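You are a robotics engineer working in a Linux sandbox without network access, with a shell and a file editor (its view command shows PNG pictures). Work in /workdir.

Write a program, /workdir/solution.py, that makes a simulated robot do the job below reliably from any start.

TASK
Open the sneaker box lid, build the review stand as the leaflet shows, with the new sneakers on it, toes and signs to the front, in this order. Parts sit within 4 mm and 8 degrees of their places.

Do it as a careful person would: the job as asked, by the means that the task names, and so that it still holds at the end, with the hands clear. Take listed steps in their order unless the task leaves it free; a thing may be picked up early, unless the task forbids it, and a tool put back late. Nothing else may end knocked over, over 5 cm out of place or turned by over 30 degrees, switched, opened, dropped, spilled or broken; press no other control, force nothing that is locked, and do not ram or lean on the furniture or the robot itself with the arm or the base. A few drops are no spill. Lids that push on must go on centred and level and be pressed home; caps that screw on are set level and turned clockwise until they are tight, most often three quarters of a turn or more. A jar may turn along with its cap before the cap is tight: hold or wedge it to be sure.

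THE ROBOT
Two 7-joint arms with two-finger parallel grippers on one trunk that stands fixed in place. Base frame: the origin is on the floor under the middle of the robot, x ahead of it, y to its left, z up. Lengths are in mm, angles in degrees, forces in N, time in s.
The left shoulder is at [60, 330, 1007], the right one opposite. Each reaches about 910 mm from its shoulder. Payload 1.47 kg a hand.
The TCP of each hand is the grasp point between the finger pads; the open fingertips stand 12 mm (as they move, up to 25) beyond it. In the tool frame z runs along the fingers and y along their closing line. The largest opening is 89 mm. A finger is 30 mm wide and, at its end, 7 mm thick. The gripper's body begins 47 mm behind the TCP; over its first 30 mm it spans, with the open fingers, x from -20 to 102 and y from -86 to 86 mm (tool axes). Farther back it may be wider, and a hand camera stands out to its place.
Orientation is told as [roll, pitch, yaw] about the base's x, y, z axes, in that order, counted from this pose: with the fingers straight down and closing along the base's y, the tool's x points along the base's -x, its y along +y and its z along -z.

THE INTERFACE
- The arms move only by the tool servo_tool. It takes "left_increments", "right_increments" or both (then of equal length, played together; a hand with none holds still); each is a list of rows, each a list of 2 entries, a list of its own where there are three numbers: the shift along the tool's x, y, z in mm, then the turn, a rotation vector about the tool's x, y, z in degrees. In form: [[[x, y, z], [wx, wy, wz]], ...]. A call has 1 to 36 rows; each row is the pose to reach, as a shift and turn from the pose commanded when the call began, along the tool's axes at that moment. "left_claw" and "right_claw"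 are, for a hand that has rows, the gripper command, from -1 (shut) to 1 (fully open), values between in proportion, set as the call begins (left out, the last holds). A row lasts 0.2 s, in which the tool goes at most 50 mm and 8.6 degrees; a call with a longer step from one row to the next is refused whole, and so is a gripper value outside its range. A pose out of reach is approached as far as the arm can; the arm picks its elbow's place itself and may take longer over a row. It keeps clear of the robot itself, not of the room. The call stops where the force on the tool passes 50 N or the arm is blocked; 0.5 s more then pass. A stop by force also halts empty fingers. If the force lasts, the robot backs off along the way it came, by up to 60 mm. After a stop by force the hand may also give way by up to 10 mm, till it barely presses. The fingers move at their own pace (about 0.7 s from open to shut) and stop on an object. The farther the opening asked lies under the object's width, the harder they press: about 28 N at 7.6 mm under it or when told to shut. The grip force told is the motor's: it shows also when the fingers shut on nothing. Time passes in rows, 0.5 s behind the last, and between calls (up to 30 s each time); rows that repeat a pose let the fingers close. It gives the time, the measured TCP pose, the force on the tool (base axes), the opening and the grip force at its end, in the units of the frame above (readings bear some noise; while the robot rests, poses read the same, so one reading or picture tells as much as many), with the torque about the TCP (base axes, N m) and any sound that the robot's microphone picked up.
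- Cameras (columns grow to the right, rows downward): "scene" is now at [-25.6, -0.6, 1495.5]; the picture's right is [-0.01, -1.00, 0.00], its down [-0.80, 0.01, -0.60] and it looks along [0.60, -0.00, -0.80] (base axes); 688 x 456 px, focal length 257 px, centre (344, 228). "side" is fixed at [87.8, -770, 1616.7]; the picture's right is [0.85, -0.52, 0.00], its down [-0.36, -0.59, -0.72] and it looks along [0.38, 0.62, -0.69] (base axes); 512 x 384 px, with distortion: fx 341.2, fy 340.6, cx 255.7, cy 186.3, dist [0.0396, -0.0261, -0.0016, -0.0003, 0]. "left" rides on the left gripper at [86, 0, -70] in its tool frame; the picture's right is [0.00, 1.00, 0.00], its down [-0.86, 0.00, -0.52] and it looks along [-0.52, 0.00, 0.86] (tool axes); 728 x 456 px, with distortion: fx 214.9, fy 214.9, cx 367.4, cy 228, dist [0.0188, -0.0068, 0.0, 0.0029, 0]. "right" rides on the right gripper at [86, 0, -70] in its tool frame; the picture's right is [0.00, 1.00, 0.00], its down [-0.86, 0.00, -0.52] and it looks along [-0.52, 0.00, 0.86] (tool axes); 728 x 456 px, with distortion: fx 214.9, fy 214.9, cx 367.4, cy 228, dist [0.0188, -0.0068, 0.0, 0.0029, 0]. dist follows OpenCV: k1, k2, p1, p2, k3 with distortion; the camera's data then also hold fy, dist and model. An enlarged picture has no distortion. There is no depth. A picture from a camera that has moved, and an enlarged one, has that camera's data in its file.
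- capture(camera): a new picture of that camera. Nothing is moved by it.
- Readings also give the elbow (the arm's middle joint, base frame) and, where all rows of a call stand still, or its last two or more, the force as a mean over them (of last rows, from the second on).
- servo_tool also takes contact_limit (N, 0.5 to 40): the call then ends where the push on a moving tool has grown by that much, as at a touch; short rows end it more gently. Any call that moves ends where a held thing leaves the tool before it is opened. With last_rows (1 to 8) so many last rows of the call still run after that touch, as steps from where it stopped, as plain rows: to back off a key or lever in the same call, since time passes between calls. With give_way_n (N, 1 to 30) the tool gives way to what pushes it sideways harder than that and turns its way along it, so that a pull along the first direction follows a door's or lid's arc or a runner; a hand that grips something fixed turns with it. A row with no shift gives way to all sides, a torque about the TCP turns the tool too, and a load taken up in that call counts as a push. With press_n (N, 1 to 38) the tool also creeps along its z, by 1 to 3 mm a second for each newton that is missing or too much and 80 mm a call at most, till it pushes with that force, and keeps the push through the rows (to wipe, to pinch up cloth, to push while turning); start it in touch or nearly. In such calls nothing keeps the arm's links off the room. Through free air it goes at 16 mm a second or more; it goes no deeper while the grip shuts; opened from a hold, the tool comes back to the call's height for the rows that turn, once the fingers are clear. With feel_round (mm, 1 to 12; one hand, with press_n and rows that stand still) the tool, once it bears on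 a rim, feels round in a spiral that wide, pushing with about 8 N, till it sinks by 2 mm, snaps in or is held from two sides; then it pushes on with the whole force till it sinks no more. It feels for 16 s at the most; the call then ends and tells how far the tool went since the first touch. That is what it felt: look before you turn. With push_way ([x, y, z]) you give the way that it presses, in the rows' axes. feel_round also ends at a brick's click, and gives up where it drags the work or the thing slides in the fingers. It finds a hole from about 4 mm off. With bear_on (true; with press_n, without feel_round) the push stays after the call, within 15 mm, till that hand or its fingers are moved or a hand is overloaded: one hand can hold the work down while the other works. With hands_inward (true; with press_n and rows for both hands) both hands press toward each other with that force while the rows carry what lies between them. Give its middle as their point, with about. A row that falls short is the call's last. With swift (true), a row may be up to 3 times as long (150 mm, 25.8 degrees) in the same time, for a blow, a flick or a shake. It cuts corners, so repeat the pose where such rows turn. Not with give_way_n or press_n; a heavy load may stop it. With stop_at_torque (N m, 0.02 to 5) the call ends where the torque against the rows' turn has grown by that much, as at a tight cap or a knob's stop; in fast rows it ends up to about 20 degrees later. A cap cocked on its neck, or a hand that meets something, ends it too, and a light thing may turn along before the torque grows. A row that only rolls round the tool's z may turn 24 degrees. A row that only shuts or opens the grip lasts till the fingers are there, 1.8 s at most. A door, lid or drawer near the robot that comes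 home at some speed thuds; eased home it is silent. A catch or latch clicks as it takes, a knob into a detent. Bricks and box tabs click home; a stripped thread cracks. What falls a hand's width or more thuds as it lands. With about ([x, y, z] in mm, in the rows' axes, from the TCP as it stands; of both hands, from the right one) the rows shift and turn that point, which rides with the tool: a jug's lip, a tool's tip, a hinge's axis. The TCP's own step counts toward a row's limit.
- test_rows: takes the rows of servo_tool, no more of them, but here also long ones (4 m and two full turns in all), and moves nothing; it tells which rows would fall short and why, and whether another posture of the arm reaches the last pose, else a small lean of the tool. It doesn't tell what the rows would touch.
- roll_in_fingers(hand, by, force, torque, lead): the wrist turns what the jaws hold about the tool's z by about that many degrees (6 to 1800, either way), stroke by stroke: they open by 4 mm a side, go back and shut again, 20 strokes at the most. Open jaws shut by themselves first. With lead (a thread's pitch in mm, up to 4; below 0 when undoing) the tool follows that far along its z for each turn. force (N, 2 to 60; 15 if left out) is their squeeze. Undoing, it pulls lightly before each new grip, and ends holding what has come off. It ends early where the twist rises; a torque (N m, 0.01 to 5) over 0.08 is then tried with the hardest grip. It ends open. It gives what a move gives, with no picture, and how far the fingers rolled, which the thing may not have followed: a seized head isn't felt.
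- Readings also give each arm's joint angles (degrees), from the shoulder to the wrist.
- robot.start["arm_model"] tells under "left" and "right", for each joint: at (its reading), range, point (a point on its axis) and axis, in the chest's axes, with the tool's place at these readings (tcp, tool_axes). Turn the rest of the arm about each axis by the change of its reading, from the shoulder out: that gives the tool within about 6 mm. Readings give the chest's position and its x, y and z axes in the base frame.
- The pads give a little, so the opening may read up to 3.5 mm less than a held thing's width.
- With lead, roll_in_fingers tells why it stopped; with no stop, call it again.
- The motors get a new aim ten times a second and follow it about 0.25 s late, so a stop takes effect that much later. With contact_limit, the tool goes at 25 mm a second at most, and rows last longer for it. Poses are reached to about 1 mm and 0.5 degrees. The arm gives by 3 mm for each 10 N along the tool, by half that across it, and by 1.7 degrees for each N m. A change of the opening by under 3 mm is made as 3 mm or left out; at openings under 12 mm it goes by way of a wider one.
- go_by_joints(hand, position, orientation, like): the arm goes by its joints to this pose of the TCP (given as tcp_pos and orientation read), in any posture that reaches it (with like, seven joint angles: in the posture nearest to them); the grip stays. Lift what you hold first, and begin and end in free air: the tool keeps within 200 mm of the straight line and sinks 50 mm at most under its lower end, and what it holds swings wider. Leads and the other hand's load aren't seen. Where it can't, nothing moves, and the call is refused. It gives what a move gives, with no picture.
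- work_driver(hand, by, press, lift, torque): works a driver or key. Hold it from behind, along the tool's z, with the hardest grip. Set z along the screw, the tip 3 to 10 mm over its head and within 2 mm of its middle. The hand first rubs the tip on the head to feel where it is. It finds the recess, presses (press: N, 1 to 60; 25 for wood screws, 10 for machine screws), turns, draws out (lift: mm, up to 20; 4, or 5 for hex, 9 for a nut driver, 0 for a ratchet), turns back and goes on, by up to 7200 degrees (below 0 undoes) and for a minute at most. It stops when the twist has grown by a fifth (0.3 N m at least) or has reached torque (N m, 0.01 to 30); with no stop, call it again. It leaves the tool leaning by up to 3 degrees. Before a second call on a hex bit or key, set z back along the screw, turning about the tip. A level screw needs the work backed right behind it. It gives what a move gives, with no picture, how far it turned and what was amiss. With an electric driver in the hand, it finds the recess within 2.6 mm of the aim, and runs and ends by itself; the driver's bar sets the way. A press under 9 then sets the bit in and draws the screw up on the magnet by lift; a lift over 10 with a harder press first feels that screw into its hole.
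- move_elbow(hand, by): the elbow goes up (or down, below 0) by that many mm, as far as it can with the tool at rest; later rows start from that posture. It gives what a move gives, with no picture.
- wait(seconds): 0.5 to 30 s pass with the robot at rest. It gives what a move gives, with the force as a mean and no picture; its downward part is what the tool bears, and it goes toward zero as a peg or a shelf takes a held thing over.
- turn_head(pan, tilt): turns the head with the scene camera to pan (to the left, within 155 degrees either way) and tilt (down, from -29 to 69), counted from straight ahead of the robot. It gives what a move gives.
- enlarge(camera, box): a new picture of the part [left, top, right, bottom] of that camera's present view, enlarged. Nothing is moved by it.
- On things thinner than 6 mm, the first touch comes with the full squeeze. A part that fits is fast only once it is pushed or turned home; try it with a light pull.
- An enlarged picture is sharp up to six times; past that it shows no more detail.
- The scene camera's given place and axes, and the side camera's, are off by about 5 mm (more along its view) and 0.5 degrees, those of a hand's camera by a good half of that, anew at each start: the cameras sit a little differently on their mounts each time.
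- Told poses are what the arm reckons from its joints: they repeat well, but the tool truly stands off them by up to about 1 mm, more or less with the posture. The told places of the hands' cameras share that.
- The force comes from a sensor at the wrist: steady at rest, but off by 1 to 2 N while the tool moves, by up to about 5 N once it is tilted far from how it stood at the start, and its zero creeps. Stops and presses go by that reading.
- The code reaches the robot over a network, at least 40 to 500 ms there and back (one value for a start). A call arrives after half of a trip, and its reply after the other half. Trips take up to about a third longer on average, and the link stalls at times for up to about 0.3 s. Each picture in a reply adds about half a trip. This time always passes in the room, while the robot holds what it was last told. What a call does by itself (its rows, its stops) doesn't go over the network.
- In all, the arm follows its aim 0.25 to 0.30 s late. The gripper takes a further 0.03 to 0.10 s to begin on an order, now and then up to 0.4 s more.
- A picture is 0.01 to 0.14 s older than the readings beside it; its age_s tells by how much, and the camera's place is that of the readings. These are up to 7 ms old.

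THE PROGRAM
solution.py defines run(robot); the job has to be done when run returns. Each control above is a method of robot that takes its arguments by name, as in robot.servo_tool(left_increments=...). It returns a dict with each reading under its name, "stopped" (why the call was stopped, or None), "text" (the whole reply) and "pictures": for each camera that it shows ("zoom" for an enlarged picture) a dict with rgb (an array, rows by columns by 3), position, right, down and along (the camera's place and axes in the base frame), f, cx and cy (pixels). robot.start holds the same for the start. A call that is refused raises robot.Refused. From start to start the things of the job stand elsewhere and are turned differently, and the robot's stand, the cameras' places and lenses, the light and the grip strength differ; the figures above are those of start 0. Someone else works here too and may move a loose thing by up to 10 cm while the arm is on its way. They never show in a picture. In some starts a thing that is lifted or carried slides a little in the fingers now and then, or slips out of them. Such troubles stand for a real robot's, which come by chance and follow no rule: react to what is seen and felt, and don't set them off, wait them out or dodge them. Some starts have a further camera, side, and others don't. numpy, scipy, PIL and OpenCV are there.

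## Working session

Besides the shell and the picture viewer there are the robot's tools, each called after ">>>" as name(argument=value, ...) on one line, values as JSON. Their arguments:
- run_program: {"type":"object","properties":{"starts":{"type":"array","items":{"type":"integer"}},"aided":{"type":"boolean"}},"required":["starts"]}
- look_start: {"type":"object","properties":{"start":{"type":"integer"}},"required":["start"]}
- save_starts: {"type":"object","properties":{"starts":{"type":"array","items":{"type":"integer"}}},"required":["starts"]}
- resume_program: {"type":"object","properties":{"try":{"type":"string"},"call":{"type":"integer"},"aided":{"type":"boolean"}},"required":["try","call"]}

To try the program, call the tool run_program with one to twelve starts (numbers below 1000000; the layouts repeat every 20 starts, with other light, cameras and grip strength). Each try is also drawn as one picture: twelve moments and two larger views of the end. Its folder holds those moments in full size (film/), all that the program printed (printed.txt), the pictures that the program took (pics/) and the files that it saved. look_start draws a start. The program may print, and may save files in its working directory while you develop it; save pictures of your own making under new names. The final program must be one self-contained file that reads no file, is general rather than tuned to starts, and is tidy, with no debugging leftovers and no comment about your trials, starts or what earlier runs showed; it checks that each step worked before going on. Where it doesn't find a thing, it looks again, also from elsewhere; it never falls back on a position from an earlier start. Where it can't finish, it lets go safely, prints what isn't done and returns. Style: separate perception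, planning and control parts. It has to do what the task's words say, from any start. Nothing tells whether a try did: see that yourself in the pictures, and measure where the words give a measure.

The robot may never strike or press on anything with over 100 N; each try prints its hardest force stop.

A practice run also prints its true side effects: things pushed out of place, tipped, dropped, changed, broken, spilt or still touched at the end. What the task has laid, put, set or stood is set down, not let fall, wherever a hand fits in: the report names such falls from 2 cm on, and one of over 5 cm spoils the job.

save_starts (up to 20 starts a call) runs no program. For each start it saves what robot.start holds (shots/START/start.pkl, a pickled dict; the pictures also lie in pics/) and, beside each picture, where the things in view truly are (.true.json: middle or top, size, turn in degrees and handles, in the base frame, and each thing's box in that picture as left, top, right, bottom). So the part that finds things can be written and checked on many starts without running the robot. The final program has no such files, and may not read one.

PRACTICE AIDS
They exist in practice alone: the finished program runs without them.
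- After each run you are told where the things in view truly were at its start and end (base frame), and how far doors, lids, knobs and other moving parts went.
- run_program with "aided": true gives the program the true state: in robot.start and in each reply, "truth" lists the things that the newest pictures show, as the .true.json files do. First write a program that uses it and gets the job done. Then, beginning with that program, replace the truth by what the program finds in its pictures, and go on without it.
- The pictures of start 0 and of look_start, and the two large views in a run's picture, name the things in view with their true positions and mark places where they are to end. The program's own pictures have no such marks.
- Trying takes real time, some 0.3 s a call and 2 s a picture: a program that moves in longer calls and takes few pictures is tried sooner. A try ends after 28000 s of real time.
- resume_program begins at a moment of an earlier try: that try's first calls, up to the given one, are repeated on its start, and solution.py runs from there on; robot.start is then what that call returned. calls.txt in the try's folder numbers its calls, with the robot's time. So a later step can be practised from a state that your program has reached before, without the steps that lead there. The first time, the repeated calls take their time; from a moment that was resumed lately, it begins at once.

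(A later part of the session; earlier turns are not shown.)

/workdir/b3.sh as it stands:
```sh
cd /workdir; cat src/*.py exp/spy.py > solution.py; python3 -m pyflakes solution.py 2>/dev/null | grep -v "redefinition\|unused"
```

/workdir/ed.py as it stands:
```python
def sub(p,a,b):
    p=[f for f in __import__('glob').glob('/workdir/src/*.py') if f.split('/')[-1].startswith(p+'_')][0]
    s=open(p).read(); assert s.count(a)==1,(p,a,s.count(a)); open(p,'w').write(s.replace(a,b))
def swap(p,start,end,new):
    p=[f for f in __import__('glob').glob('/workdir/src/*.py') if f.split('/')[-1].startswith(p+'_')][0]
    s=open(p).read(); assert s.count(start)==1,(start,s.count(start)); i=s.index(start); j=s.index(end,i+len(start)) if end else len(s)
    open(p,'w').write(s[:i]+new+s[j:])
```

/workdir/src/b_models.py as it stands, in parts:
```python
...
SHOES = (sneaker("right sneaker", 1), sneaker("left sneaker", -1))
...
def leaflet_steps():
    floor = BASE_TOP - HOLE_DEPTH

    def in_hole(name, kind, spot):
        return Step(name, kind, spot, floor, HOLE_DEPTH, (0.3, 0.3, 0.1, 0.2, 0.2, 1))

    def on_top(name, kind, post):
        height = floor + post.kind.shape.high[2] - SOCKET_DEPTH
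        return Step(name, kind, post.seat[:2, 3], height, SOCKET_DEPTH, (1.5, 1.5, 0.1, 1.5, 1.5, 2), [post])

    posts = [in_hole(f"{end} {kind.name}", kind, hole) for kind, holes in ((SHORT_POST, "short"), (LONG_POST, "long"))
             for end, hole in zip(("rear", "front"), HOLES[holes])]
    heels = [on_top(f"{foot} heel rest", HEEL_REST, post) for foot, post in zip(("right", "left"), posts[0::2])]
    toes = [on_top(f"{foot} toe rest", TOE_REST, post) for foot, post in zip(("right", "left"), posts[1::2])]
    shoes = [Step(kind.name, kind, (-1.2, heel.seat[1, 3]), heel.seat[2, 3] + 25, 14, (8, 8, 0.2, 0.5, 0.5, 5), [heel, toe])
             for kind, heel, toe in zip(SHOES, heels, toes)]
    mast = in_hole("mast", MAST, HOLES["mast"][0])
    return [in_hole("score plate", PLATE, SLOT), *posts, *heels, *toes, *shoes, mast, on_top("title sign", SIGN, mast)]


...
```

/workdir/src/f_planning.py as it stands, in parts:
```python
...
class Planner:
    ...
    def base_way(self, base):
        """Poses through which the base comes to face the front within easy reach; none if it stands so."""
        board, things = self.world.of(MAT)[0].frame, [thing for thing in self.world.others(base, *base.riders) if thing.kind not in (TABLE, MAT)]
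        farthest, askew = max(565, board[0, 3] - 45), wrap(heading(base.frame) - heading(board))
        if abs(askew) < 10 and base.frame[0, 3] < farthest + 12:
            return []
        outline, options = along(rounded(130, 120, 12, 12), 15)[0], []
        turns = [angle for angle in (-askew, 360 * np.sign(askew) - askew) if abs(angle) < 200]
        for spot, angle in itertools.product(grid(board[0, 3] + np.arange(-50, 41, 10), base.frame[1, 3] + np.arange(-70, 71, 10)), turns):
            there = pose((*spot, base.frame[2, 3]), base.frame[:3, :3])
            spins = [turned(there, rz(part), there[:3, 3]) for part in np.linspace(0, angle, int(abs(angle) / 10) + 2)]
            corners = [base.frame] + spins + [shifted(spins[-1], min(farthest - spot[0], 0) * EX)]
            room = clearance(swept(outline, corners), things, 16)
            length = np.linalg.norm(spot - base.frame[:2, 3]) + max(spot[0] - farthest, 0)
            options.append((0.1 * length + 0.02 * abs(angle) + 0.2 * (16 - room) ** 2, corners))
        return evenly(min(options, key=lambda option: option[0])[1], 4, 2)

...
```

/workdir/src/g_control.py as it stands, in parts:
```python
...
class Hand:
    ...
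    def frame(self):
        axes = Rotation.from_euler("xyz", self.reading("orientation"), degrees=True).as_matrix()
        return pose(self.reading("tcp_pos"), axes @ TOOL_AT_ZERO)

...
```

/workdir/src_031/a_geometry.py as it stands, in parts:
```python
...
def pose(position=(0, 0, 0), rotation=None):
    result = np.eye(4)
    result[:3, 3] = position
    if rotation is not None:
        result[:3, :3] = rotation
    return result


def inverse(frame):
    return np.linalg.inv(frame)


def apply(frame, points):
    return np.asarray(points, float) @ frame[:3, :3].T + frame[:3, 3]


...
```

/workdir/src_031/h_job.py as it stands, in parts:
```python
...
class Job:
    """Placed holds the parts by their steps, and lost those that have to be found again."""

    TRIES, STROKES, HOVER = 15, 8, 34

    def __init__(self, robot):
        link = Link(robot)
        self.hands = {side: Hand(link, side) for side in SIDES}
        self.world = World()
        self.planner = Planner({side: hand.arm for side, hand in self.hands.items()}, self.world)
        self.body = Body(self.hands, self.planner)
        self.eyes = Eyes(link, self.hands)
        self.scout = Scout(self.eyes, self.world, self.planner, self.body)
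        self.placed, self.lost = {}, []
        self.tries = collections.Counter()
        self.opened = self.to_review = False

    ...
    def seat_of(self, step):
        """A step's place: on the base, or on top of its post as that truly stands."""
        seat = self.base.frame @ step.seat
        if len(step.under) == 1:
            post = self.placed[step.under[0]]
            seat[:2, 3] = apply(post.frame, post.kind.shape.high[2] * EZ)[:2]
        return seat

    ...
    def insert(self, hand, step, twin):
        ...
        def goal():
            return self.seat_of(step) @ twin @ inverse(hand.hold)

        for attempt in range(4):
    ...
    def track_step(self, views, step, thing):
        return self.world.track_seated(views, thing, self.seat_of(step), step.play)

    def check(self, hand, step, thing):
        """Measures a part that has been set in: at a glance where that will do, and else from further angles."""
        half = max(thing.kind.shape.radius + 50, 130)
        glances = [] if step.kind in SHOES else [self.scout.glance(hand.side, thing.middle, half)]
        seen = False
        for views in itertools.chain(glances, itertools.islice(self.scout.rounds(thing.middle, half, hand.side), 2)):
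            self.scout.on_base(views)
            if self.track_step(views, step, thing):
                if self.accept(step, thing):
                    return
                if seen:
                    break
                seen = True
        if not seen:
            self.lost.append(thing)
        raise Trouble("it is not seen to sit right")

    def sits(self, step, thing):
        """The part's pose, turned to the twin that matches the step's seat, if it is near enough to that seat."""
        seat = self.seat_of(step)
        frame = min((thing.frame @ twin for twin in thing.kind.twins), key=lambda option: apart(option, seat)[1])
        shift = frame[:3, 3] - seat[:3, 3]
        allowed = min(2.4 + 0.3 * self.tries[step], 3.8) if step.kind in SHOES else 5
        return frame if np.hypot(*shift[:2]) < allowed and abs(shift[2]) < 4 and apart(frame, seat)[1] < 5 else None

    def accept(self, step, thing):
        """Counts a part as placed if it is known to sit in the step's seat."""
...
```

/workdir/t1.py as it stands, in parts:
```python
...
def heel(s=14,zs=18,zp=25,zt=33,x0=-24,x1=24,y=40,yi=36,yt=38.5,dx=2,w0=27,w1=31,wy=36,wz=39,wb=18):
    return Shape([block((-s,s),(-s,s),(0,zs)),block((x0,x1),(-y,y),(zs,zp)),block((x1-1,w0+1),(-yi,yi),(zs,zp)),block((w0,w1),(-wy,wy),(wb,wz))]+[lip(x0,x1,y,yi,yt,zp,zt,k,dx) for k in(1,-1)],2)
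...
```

```bash
cd /workdir && python3 - <<'E'
from ed import *
sub('b','(-1.2, heel.seat[1, 3])','(-0.7, heel.seat[1, 3])')
sub('f','if abs(askew) < 10 and','if abs(askew) < 6 and')
sub('h','''    """Placed holds the parts by their steps, and lost those that have to be found again."""
''','''    """Placed holds the parts by their steps, and lost those that have to be found again.

    The drift is how far beside its aim a sneaker has been seen to come to rest, in the seat's axes.
    """
''')
sub('h','''        self.placed, self.lost = {}, []
''','''        self.placed, self.lost, self.drift = {}, [], np.zeros(3)
''')
sub('h','''            return self.seat_of(step) @ twin @ inverse(hand.hold)
''','''            return self.seat_of(step) @ pose(-self.drift * (step.kind in SHOES)) @ twin @ inverse(hand.hold)
''')
sub('h','''            if self.track_step(views, step, thing):
                if self.accept(step, thing):
''','''            if self.track_step(views, step, thing):
                if step.kind in SHOES and not seen:
                    miss = apply(inverse(self.seat_of(step)), thing.frame[:3, 3])
                    self.drift = np.clip(self.drift + 0.6 * miss, (-1, -3, 0), (2, 3, 0))
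                if self.accept(step, thing):
''')
sub('h','min(2.4 + 0.3 * self.tries[step], 3.8)','min(1.9 + 0.3 * self.tries[step], 3.6)')
E
sh b3.sh
```

```text
(no output)
```

>>> run_program(starts=[168,169,171,172,173,175,176,180], aided=true)

```text
start 168: the program ran to its end; ended at 701 s after 397 calls; force stops 0; side effects: none; picture: runs/039_start168/film.png
truly, at the start (base frame, mm): sneaker box lid middle [545.0, 271.0, 831.0], turned to -0.0 degrees (shut 0.0, open 165.0); stand base middle [545.0, -10.0, 728.0], turned -90.0 degrees; short stand post middle [612.0, -186.0, 741.0], turned -16.0 degrees; short stand post middle [510.0, -560.0, 735.0], turned 77.0 degrees; heel rest middle [531.0, -235.0, 735.0], turned -90.0 degrees; toe rest middle [403.0, -208.0, 732.0], turned -117.0 degrees; long stand post middle [663.0, -290.0, 761.0], turned -90.0 degrees; long stand post middle [663.0, -340.0, 761.0], turned -90.0 degrees; heel rest middle [419.0, -365.0, 735.0], turned 60.0 degrees; toe rest middle [646.0, -583.0, 726.0], turned 176.0 degrees; sign mast middle [663.0, -440.0, 811.0], turned -90.0 degrees; title sign middle [601.0, -275.0, 749.0], turned -90.0 degrees; score plate middle [597.0, -435.0, 738.0], turned -90.0 degrees
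truly, at the end (base frame, mm): sneaker box lid middle [546.0, 512.0, 872.0], turned to 165.0 degrees (shut 0.0, open 165.0); stand base middle [545.0, -10.0, 728.0], turned -90.0 degrees; short stand post middle [511.0, 52.0, 747.0], turned 90.0 degrees; short stand post middle [643.0, 52.0, 747.0], turned 90.0 degrees; heel rest middle [647.0, 52.0, 776.0], turned -90.0 degrees; toe rest middle [511.0, -72.0, 813.0], turned -90.0 degrees; right trail sneaker middle [545.0, 51.0, 826.0], turned -179.0 degrees; long stand post middle [643.0, -72.0, 767.0], turned -90.0 degrees; long stand post middle [511.0, -72.0, 767.0], turned -90.0 degrees; heel rest middle [647.0, -72.0, 816.0], turned -90.0 degrees; toe rest middle [511.0, 52.0, 773.0], turned -90.0 degrees; left trail sneaker middle [543.0, -71.0, 866.0], turned 180.0 degrees; sign mast middle [653.0, -10.0, 817.0], turned -90.0 degrees; title sign middle [653.0, -10.0, 930.0], turned -90.0 degrees; score plate middle [437.0, -10.0, 744.0], turned -90.0 degrees; sneaker box middle [545.0, 287.0, 775.0], turned -90.0 degrees
truly, parts that move: sneaker box lid turns from 0 (shut) to 165 (open) degrees: -0 at the start, -0 to 165 on the way, 165 at the end
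done: the box is open and the stand is built
clock 700.5 calls 397 looks 98 cpu 121

start 169: the program ran to its end; ended at 735 s after 416 calls; force stops 0; side effects: none; picture: runs/039_start169/film.png
truly, at the start (base frame, mm): sneaker box lid middle [545.0, 271.0, 831.0], turned to -0.0 degrees (shut 0.0, open 165.0); stand base middle [545.0, -10.0, 728.0], turned -90.0 degrees; short stand post middle [762.0, -278.0, 735.0], turned 42.0 degrees; short stand post middle [602.0, -373.0, 741.0], turned 12.0 degrees; heel rest middle [530.0, -235.0, 735.0], turned -90.0 degrees; toe rest middle [445.0, -275.0, 732.0], turned -81.0 degrees; long stand post middle [663.0, -290.0, 761.0], turned -90.0 degrees; long stand post middle [663.0, -340.0, 761.0], turned -90.0 degrees; heel rest middle [529.0, -515.0, 733.0], turned 44.0 degrees; toe rest middle [479.0, -392.0, 732.0], turned -144.0 degrees; sign mast middle [663.0, -440.0, 811.0], turned -90.0 degrees; title sign middle [601.0, -275.0, 749.0], turned -90.0 degrees; score plate middle [597.0, -435.0, 738.0], turned -90.0 degrees
truly, at the end (base frame, mm): sneaker box lid middle [547.0, 514.0, 872.0], turned to 165.0 degrees (shut 0.0, open 165.0); stand base middle [545.0, -10.0, 728.0], turned -90.0 degrees; short stand post middle [643.0, 52.0, 747.0], turned 0.0 degrees; short stand post middle [511.0, 52.0, 747.0], turned 0.0 degrees; heel rest middle [647.0, 52.0, 776.0], turned -90.0 degrees; toe rest middle [511.0, -72.0, 813.0], turned -90.0 degrees; right trail sneaker middle [545.0, 52.0, 826.0], turned -180.0 degrees; long stand post middle [643.0, -72.0, 767.0], turned -90.0 degrees; long stand post middle [511.0, -72.0, 767.0], turned 0.0 degrees; heel rest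 middle [647.0, -72.0, 816.0], turned -90.0 degrees; toe rest middle [511.0, 52.0, 773.0], turned -89.0 degrees; left trail sneaker middle [545.0, -72.0, 866.0], turned -179.0 degrees; sign mast middle [653.0, -10.0, 817.0], turned 90.0 degrees; title sign middle [653.0, -10.0, 930.0], turned -90.0 degrees; score plate middle [437.0, -10.0, 744.0], turned -90.0 degrees; sneaker box middle [545.0, 289.0, 775.0], turned -90.0 degrees
truly, parts that move: sneaker box lid turns from 0 (shut) to 165 (open) degrees: -0 at the start, -0 to 165 on the way, 165 at the end
trying to place the rear long post: the long post slipped out
done: the box is open and the stand is built
clock 734.7 calls 416 looks 102 cpu 123

start 171: the program ran to its end; ended at 764 s after 382 calls; force stops 0; side effects: none; picture: runs/039_start171/film.png
truly, at the start (base frame, mm): sneaker box lid middle [495.0, 371.0, 831.0], turned to -0.0 degrees (shut 0.0, open 165.0); stand base middle [495.0, 90.0, 728.0], turned -90.0 degrees; short stand post middle [529.0, -76.0, 741.0], turned 66.0 degrees; short stand post middle [432.0, -258.0, 741.0], turned -27.0 degrees; heel rest middle [726.0, -172.0, 729.0], turned 109.0 degrees; toe rest middle [462.0, -140.0, 732.0], turned 178.0 degrees; long stand post middle [613.0, -190.0, 761.0], turned -90.0 degrees; long stand post middle [613.0, -240.0, 761.0], turned -90.0 degrees; heel rest middle [496.0, -444.0, 729.0], turned -11.0 degrees; toe rest middle [358.0, -268.0, 732.0], turned -69.0 degrees; sign mast middle [613.0, -340.0, 811.0], turned -90.0 degrees; title sign middle [551.0, -175.0, 749.0], turned -90.0 degrees; score plate middle [547.0, -335.0, 738.0], turned -90.0 degrees
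truly, at the end (base frame, mm): sneaker box lid middle [497.0, 612.0, 872.0], turned to 165.0 degrees (shut 0.0, open 165.0); stand base middle [495.0, 90.0, 728.0], turned -90.0 degrees; short stand post middle [593.0, 152.0, 747.0], turned 0.0 degrees; short stand post middle [461.0, 152.0, 747.0], turned 0.0 degrees; heel rest middle [597.0, 28.0, 816.0], turned -90.0 degrees; toe rest middle [462.0, 152.0, 773.0], turned -90.0 degrees; right trail sneaker middle [495.0, 151.0, 826.0], turned -180.0 degrees; long stand post middle [593.0, 28.0, 767.0], turned -90.0 degrees; long stand post middle [461.0, 28.0, 767.0], turned -90.0 degrees; heel rest middle [597.0, 152.0, 776.0], turned -90.0 degrees; toe rest middle [461.0, 28.0, 813.0], turned -90.0 degrees; left trail sneaker middle [495.0, 28.0, 866.0], turned -180.0 degrees; sign mast middle [603.0, 90.0, 817.0], turned 0.0 degrees; title sign middle [603.0, 90.0, 930.0], turned -90.0 degrees; score plate middle [387.0, 90.0, 744.0], turned -90.0 degrees; sneaker box middle [495.0, 387.0, 775.0], turned -91.0 degrees
truly, parts that move: sneaker box lid turns from 0 (shut) to 165 (open) degrees: -0 at the start, -0 to 165 on the way, 165 at the end
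done: the box is open and the stand is built
clock 764.1 calls 382 looks 97 cpu 120

start 172: the program ran to its end; ended at 822 s after 451 calls; force stops 0; side effects: none; picture: runs/039_start172/film.png
truly, at the start (base frame, mm): sneaker box lid middle [645.0, 221.0, 831.0], turned to -0.0 degrees (shut 0.0, open 165.0); stand base middle [645.0, -60.0, 728.0], turned -90.0 degrees; short stand post middle [736.0, -236.0, 741.0], turned 78.0 degrees; short stand post middle [686.0, -425.0, 741.0], turned 170.0 degrees; heel rest middle [595.0, -273.0, 735.0], turned -88.0 degrees; toe rest middle [518.0, -258.0, 732.0], turned 85.0 degrees; long stand post middle [763.0, -340.0, 761.0], turned -90.0 degrees; long stand post middle [763.0, -390.0, 761.0], turned -90.0 degrees; heel rest middle [629.0, -532.0, 735.0], turned 71.0 degrees; toe rest middle [519.0, -517.0, 732.0], turned -122.0 degrees; sign mast middle [763.0, -490.0, 811.0], turned -90.0 degrees; title sign middle [701.0, -325.0, 749.0], turned -90.0 degrees; score plate middle [697.0, -485.0, 738.0], turned -90.0 degrees
truly, at the end (base frame, mm): sneaker box lid middle [646.0, 461.0, 872.0], turned to 165.0 degrees (shut 0.0, open 165.0); stand base middle [604.0, -62.0, 728.0], turned -91.0 degrees; short stand post middle [571.0, 1.0, 747.0], turned 89.0 degrees; short stand post middle [703.0, -1.0, 747.0], turned 89.0 degrees; heel rest middle [707.0, -1.0, 776.0], turned -90.0 degrees; toe rest middle [569.0, -123.0, 813.0], turned 90.0 degrees; right trail sneaker middle [604.0, 0.0, 826.0], turned 180.0 degrees; long stand post middle [569.0, -123.0, 767.0], turned 179.0 degrees; long stand post middle [701.0, -125.0, 767.0], turned -91.0 degrees; heel rest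 middle [705.0, -125.0, 816.0], turned -91.0 degrees; toe rest middle [571.0, 1.0, 773.0], turned 89.0 degrees; left trail sneaker middle [601.0, -124.0, 866.0], turned -180.0 degrees; sign mast middle [712.0, -63.0, 817.0], turned -91.0 degrees; title sign middle [711.0, -63.0, 930.0], turned -91.0 degrees; score plate middle [496.0, -60.0, 744.0], turned -91.0 degrees
truly, parts that move: sneaker box lid turns from 0 (shut) to 165 (open) degrees: -0 at the start, -0 to 165 on the way, 165 at the end
trying to place the left toe rest: the toe rest slipped out
done: the box is open and the stand is built
clock 822.0 calls 451 looks 107 cpu 135

start 173: the program ran to its end; ended at 888 s after 402 calls; force stops 0; side effects: none; picture: runs/039_start173/film.png
truly, at the start (base frame, mm): sneaker box lid middle [645.0, 321.0, 831.0], turned to -0.0 degrees (shut 0.0, open 165.0); stand base middle [645.0, 40.0, 728.0], turned -90.0 degrees; short stand post middle [836.0, -194.0, 735.0], turned -25.0 degrees; short stand post middle [770.0, -449.0, 741.0], turned -166.0 degrees; heel rest middle [630.0, -185.0, 735.0], turned -90.0 degrees; toe rest middle [517.0, -196.0, 732.0], turned 124.0 degrees; long stand post middle [763.0, -240.0, 761.0], turned -90.0 degrees; long stand post middle [763.0, -290.0, 761.0], turned -90.0 degrees; heel rest middle [843.0, -299.0, 729.0], turned -150.0 degrees; toe rest middle [621.0, -423.0, 732.0], turned 74.0 degrees; sign mast middle [763.0, -390.0, 811.0], turned -90.0 degrees; title sign middle [701.0, -225.0, 749.0], turned -90.0 degrees; score plate middle [697.0, -385.0, 738.0], turned -90.0 degrees
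truly, at the end (base frame, mm): sneaker box lid middle [648.0, 563.0, 872.0], turned to 165.0 degrees (shut 0.0, open 165.0); stand base middle [605.0, 38.0, 728.0], turned -90.0 degrees; short stand post middle [571.0, 101.0, 747.0], turned 90.0 degrees; short stand post middle [703.0, 100.0, 747.0], turned 180.0 degrees; heel rest middle [707.0, 100.0, 776.0], turned -90.0 degrees; toe rest middle [571.0, -23.0, 813.0], turned 90.0 degrees; right trail sneaker middle [603.0, 99.0, 826.0], turned -180.0 degrees; long stand post middle [570.0, -23.0, 767.0], turned 0.0 degrees; long stand post middle [702.0, -24.0, 767.0], turned -90.0 degrees; heel rest middle [706.0, -24.0, 816.0], turned -90.0 degrees; toe rest middle [571.0, 100.0, 773.0], turned -90.0 degrees; left trail sneaker middle [605.0, -24.0, 866.0], turned -179.0 degrees; sign mast middle [712.0, 38.0, 817.0], turned -90.0 degrees; title sign middle [712.0, 38.0, 930.0], turned -90.0 degrees; score plate middle [497.0, 39.0, 744.0], turned -90.0 degrees; sneaker box middle [645.0, 338.0, 775.0], turned -91.0 degrees
truly, parts that move: sneaker box lid turns from 0 (shut) to 165 (open) degrees: -0 at the start, -0 to 165 on the way, 165 at the end; left long carton flap turns from 0 (shut) to 160 (open) degrees: 0 at the start, 0 to 0 on the way, 0 at the end
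done: the box is open and the stand is built
clock 888.1 calls 402 looks 98 cpu 115

start 175: the program ran to its end; ended at 906 s after 430 calls; force stops 0; side effects: none; picture: runs/039_start175/film.png
truly, at the start (base frame, mm): sneaker box lid middle [582.0, 273.0, 831.0], turned to -0.0 degrees (shut 0.0, open 165.0); stand base middle [570.0, -46.0, 728.0], turned -91.0 degrees; short stand post middle [805.0, -271.0, 735.0], turned -39.0 degrees; short stand post middle [760.0, -457.0, 718.0], turned -111.0 degrees; heel rest middle [569.0, -233.0, 735.0], turned -90.0 degrees; toe rest middle [479.0, -238.0, 732.0], turned -90.0 degrees; long stand post middle [702.0, -288.0, 761.0], turned -90.0 degrees; long stand post middle [702.0, -338.0, 761.0], turned -90.0 degrees; heel rest middle [589.0, -511.0, 733.0], turned 81.0 degrees; toe rest middle [488.0, -407.0, 732.0], turned 83.0 degrees; sign mast middle [703.0, -438.0, 811.0], turned -90.0 degrees; title sign middle [640.0, -273.0, 749.0], turned -90.0 degrees; score plate middle [637.0, -433.0, 738.0], turned -90.0 degrees
truly, at the end (base frame, mm): sneaker box lid middle [582.0, 514.0, 872.0], turned to 165.0 degrees (shut 0.0, open 165.0); stand base middle [570.0, -46.0, 728.0], turned -91.0 degrees; short stand post middle [670.0, 14.0, 747.0], turned -1.0 degrees; short stand post middle [538.0, 17.0, 747.0], turned 89.0 degrees; heel rest middle [674.0, 13.0, 776.0], turned -91.0 degrees; toe rest middle [538.0, 17.0, 773.0], turned -91.0 degrees; right trail sneaker middle [570.0, 16.0, 826.0], turned 178.0 degrees; long stand post middle [535.0, -107.0, 767.0], turned -91.0 degrees; long stand post middle [667.0, -110.0, 767.0], turned 179.0 degrees; heel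 rest middle [671.0, -110.0, 816.0], turned -91.0 degrees; toe rest middle [535.0, -107.0, 813.0], turned 89.0 degrees; left trail sneaker middle [570.0, -108.0, 866.0], turned 179.0 degrees; sign mast middle [678.0, -48.0, 817.0], turned -91.0 degrees; title sign middle [678.0, -48.0, 930.0], turned -91.0 degrees; score plate middle [462.0, -43.0, 744.0], turned -91.0 degrees; sneaker box middle [582.0, 289.0, 775.0], turned -90.0 degrees
truly, parts that move: sneaker box lid turns from 0 (shut) to 165 (open) degrees: -0 at the start, -0 to 165 on the way, 165 at the end; left long carton flap turns from 0 (shut) to 160 (open) degrees: 0 at the start, 0 to 0 on the way, 0 at the end; right long carton flap turns from 0 (shut) to 160 (open) degrees: 0 at the start, 0 to 0 on the way, 0 at the end
trying to place the right toe rest: the fingers shut to 0 mm instead of 42
done: the box is open and the stand is built
clock 905.9 calls 430 looks 105 cpu 152

start 176: the program ran to its end; ended at 774 s after 424 calls; force stops 0; side effects: none; picture: runs/039_start176/film.png
truly, at the start (base frame, mm): sneaker box lid middle [495.0, 271.0, 831.0], turned to -0.0 degrees (shut 0.0, open 165.0); stand base middle [491.0, -41.0, 728.0], turned 91.0 degrees; short stand post middle [624.0, -186.0, 741.0], turned -19.0 degrees; short stand post middle [357.0, -472.0, 741.0], turned 51.0 degrees; heel rest middle [481.0, -235.0, 735.0], turned -90.0 degrees; toe rest middle [390.0, -240.0, 732.0], turned -90.0 degrees; long stand post middle [613.0, -290.0, 761.0], turned -90.0 degrees; long stand post middle [613.0, -340.0, 761.0], turned -90.0 degrees; heel rest middle [470.0, -457.0, 735.0], turned -168.0 degrees; toe rest middle [390.0, -380.0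, 732.0], turned -90.0 degrees; sign mast middle [613.0, -440.0, 811.0], turned -90.0 degrees; title sign middle [551.0, -275.0, 749.0], turned -90.0 degrees; score plate middle [547.0, -435.0, 738.0], turned -90.0 degrees
truly, at the end (base frame, mm): sneaker box lid middle [497.0, 513.0, 872.0], turned to 165.0 degrees (shut 0.0, open 165.0); stand base middle [475.0, -4.0, 728.0], turned -90.0 degrees; short stand post middle [574.0, 58.0, 747.0], turned -90.0 degrees; short stand post middle [441.0, 58.0, 747.0], turned 0.0 degrees; heel rest middle [577.0, 58.0, 776.0], turned -90.0 degrees; toe rest middle [441.0, -66.0, 813.0], turned -90.0 degrees; right trail sneaker middle [475.0, 57.0, 826.0], turned -179.0 degrees; long stand post middle [441.0, -66.0, 767.0], turned -90.0 degrees; long stand post middle [573.0, -66.0, 767.0], turned 180.0 degrees; heel rest middle [577.0, -65.0, 816.0], turned -90.0 degrees; toe rest middle [441.0, 58.0, 773.0], turned -90.0 degrees; left trail sneaker middle [475.0, -65.0, 866.0], turned -180.0 degrees; sign mast middle [583.0, -3.0, 817.0], turned -90.0 degrees; title sign middle [583.0, -3.0, 930.0], turned -90.0 degrees; score plate middle [367.0, -4.0, 744.0], turned -90.0 degrees; sneaker box middle [495.0, 288.0, 775.0], turned -90.0 degrees
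truly, parts that move: sneaker box lid turns from 0 (shut) to 165 (open) degrees: -0 at the start, -0 to 165 on the way, 165 at the end
trying to place the right toe rest: the toe rest is not seen where it was
done: the box is open and the stand is built
clock 774.3 calls 424 looks 112 cpu 136

start 180: the program ran to its end; ended at 713 s after 419 calls; force stops 0; side effects: none; picture: runs/039_start180/film.png
truly, at the start (base frame, mm): sneaker box lid middle [545.0, 221.0, 831.0], turned to -0.0 degrees (shut 0.0, open 165.0); stand base middle [504.0, -48.0, 728.0], turned -98.0 degrees; short stand post middle [763.0, -313.0, 735.0], turned -116.0 degrees; short stand post middle [731.0, -486.0, 735.0], turned 91.0 degrees; heel rest middle [520.0, -251.0, 735.0], turned 96.0 degrees; toe rest middle [440.0, -290.0, 732.0], turned -90.0 degrees; long stand post middle [663.0, -340.0, 761.0], turned -90.0 degrees; long stand post middle [663.0, -390.0, 761.0], turned -90.0 degrees; heel rest middle [748.0, -393.0, 729.0], turned -73.0 degrees; toe rest middle [421.0, -512.0, 732.0], turned -116.0 degrees; sign mast middle [663.0, -490.0, 811.0], turned -90.0 degrees; title sign middle [601.0, -325.0, 749.0], turned -90.0 degrees; score plate middle [597.0, -485.0, 738.0], turned -90.0 degrees
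truly, at the end (base frame, mm): sneaker box lid middle [547.0, 462.0, 872.0], turned to 165.0 degrees (shut 0.0, open 165.0); stand base middle [505.0, -53.0, 728.0], turned -93.0 degrees; short stand post middle [606.0, 4.0, 747.0], turned -93.0 degrees; short stand post middle [474.0, 11.0, 747.0], turned 87.0 degrees; heel rest middle [610.0, 3.0, 776.0], turned -93.0 degrees; toe rest middle [468.0, -113.0, 813.0], turned -93.0 degrees; right trail sneaker middle [508.0, 9.0, 826.0], turned 177.0 degrees; long stand post middle [599.0, -120.0, 767.0], turned -94.0 degrees; long stand post middle [468.0, -113.0, 767.0], turned 177.0 degrees; heel rest middle [603.0, -120.0, 816.0], turned -94.0 degrees; toe rest middle [475.0, 11.0, 773.0], turned -93.0 degrees; left trail sneaker middle [501.0, -116.0, 866.0], turned 178.0 degrees; sign mast middle [613.0, -59.0, 817.0], turned -93.0 degrees; title sign middle [613.0, -59.0, 930.0], turned -93.0 degrees; score plate middle [397.0, -47.0, 744.0], turned -93.0 degrees; sneaker box middle [545.0, 237.0, 775.0], turned -90.0 degrees
truly, parts that move: sneaker box lid turns from 0 (shut) to 165 (open) degrees: -0 at the start, -0 to 165 on the way, 165 at the end; left long carton flap turns from 0 (shut) to 160 (open) degrees: 0 at the start, 0 to 0 on the way, 0 at the end; right long carton flap turns from 0 (shut) to 160 (open) degrees: 0 at the start, 0 to 0 on the way, 0 at the end; front short carton flap turns from 0 (shut) to 160 (open) degrees: -0 at the start, -0 to -0 on the way, -0 at the end
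trying to place the right heel rest: the heel rest is not seen where it was
done: the box is open and the stand is built
clock 713.0 calls 419 looks 108 cpu 128
```

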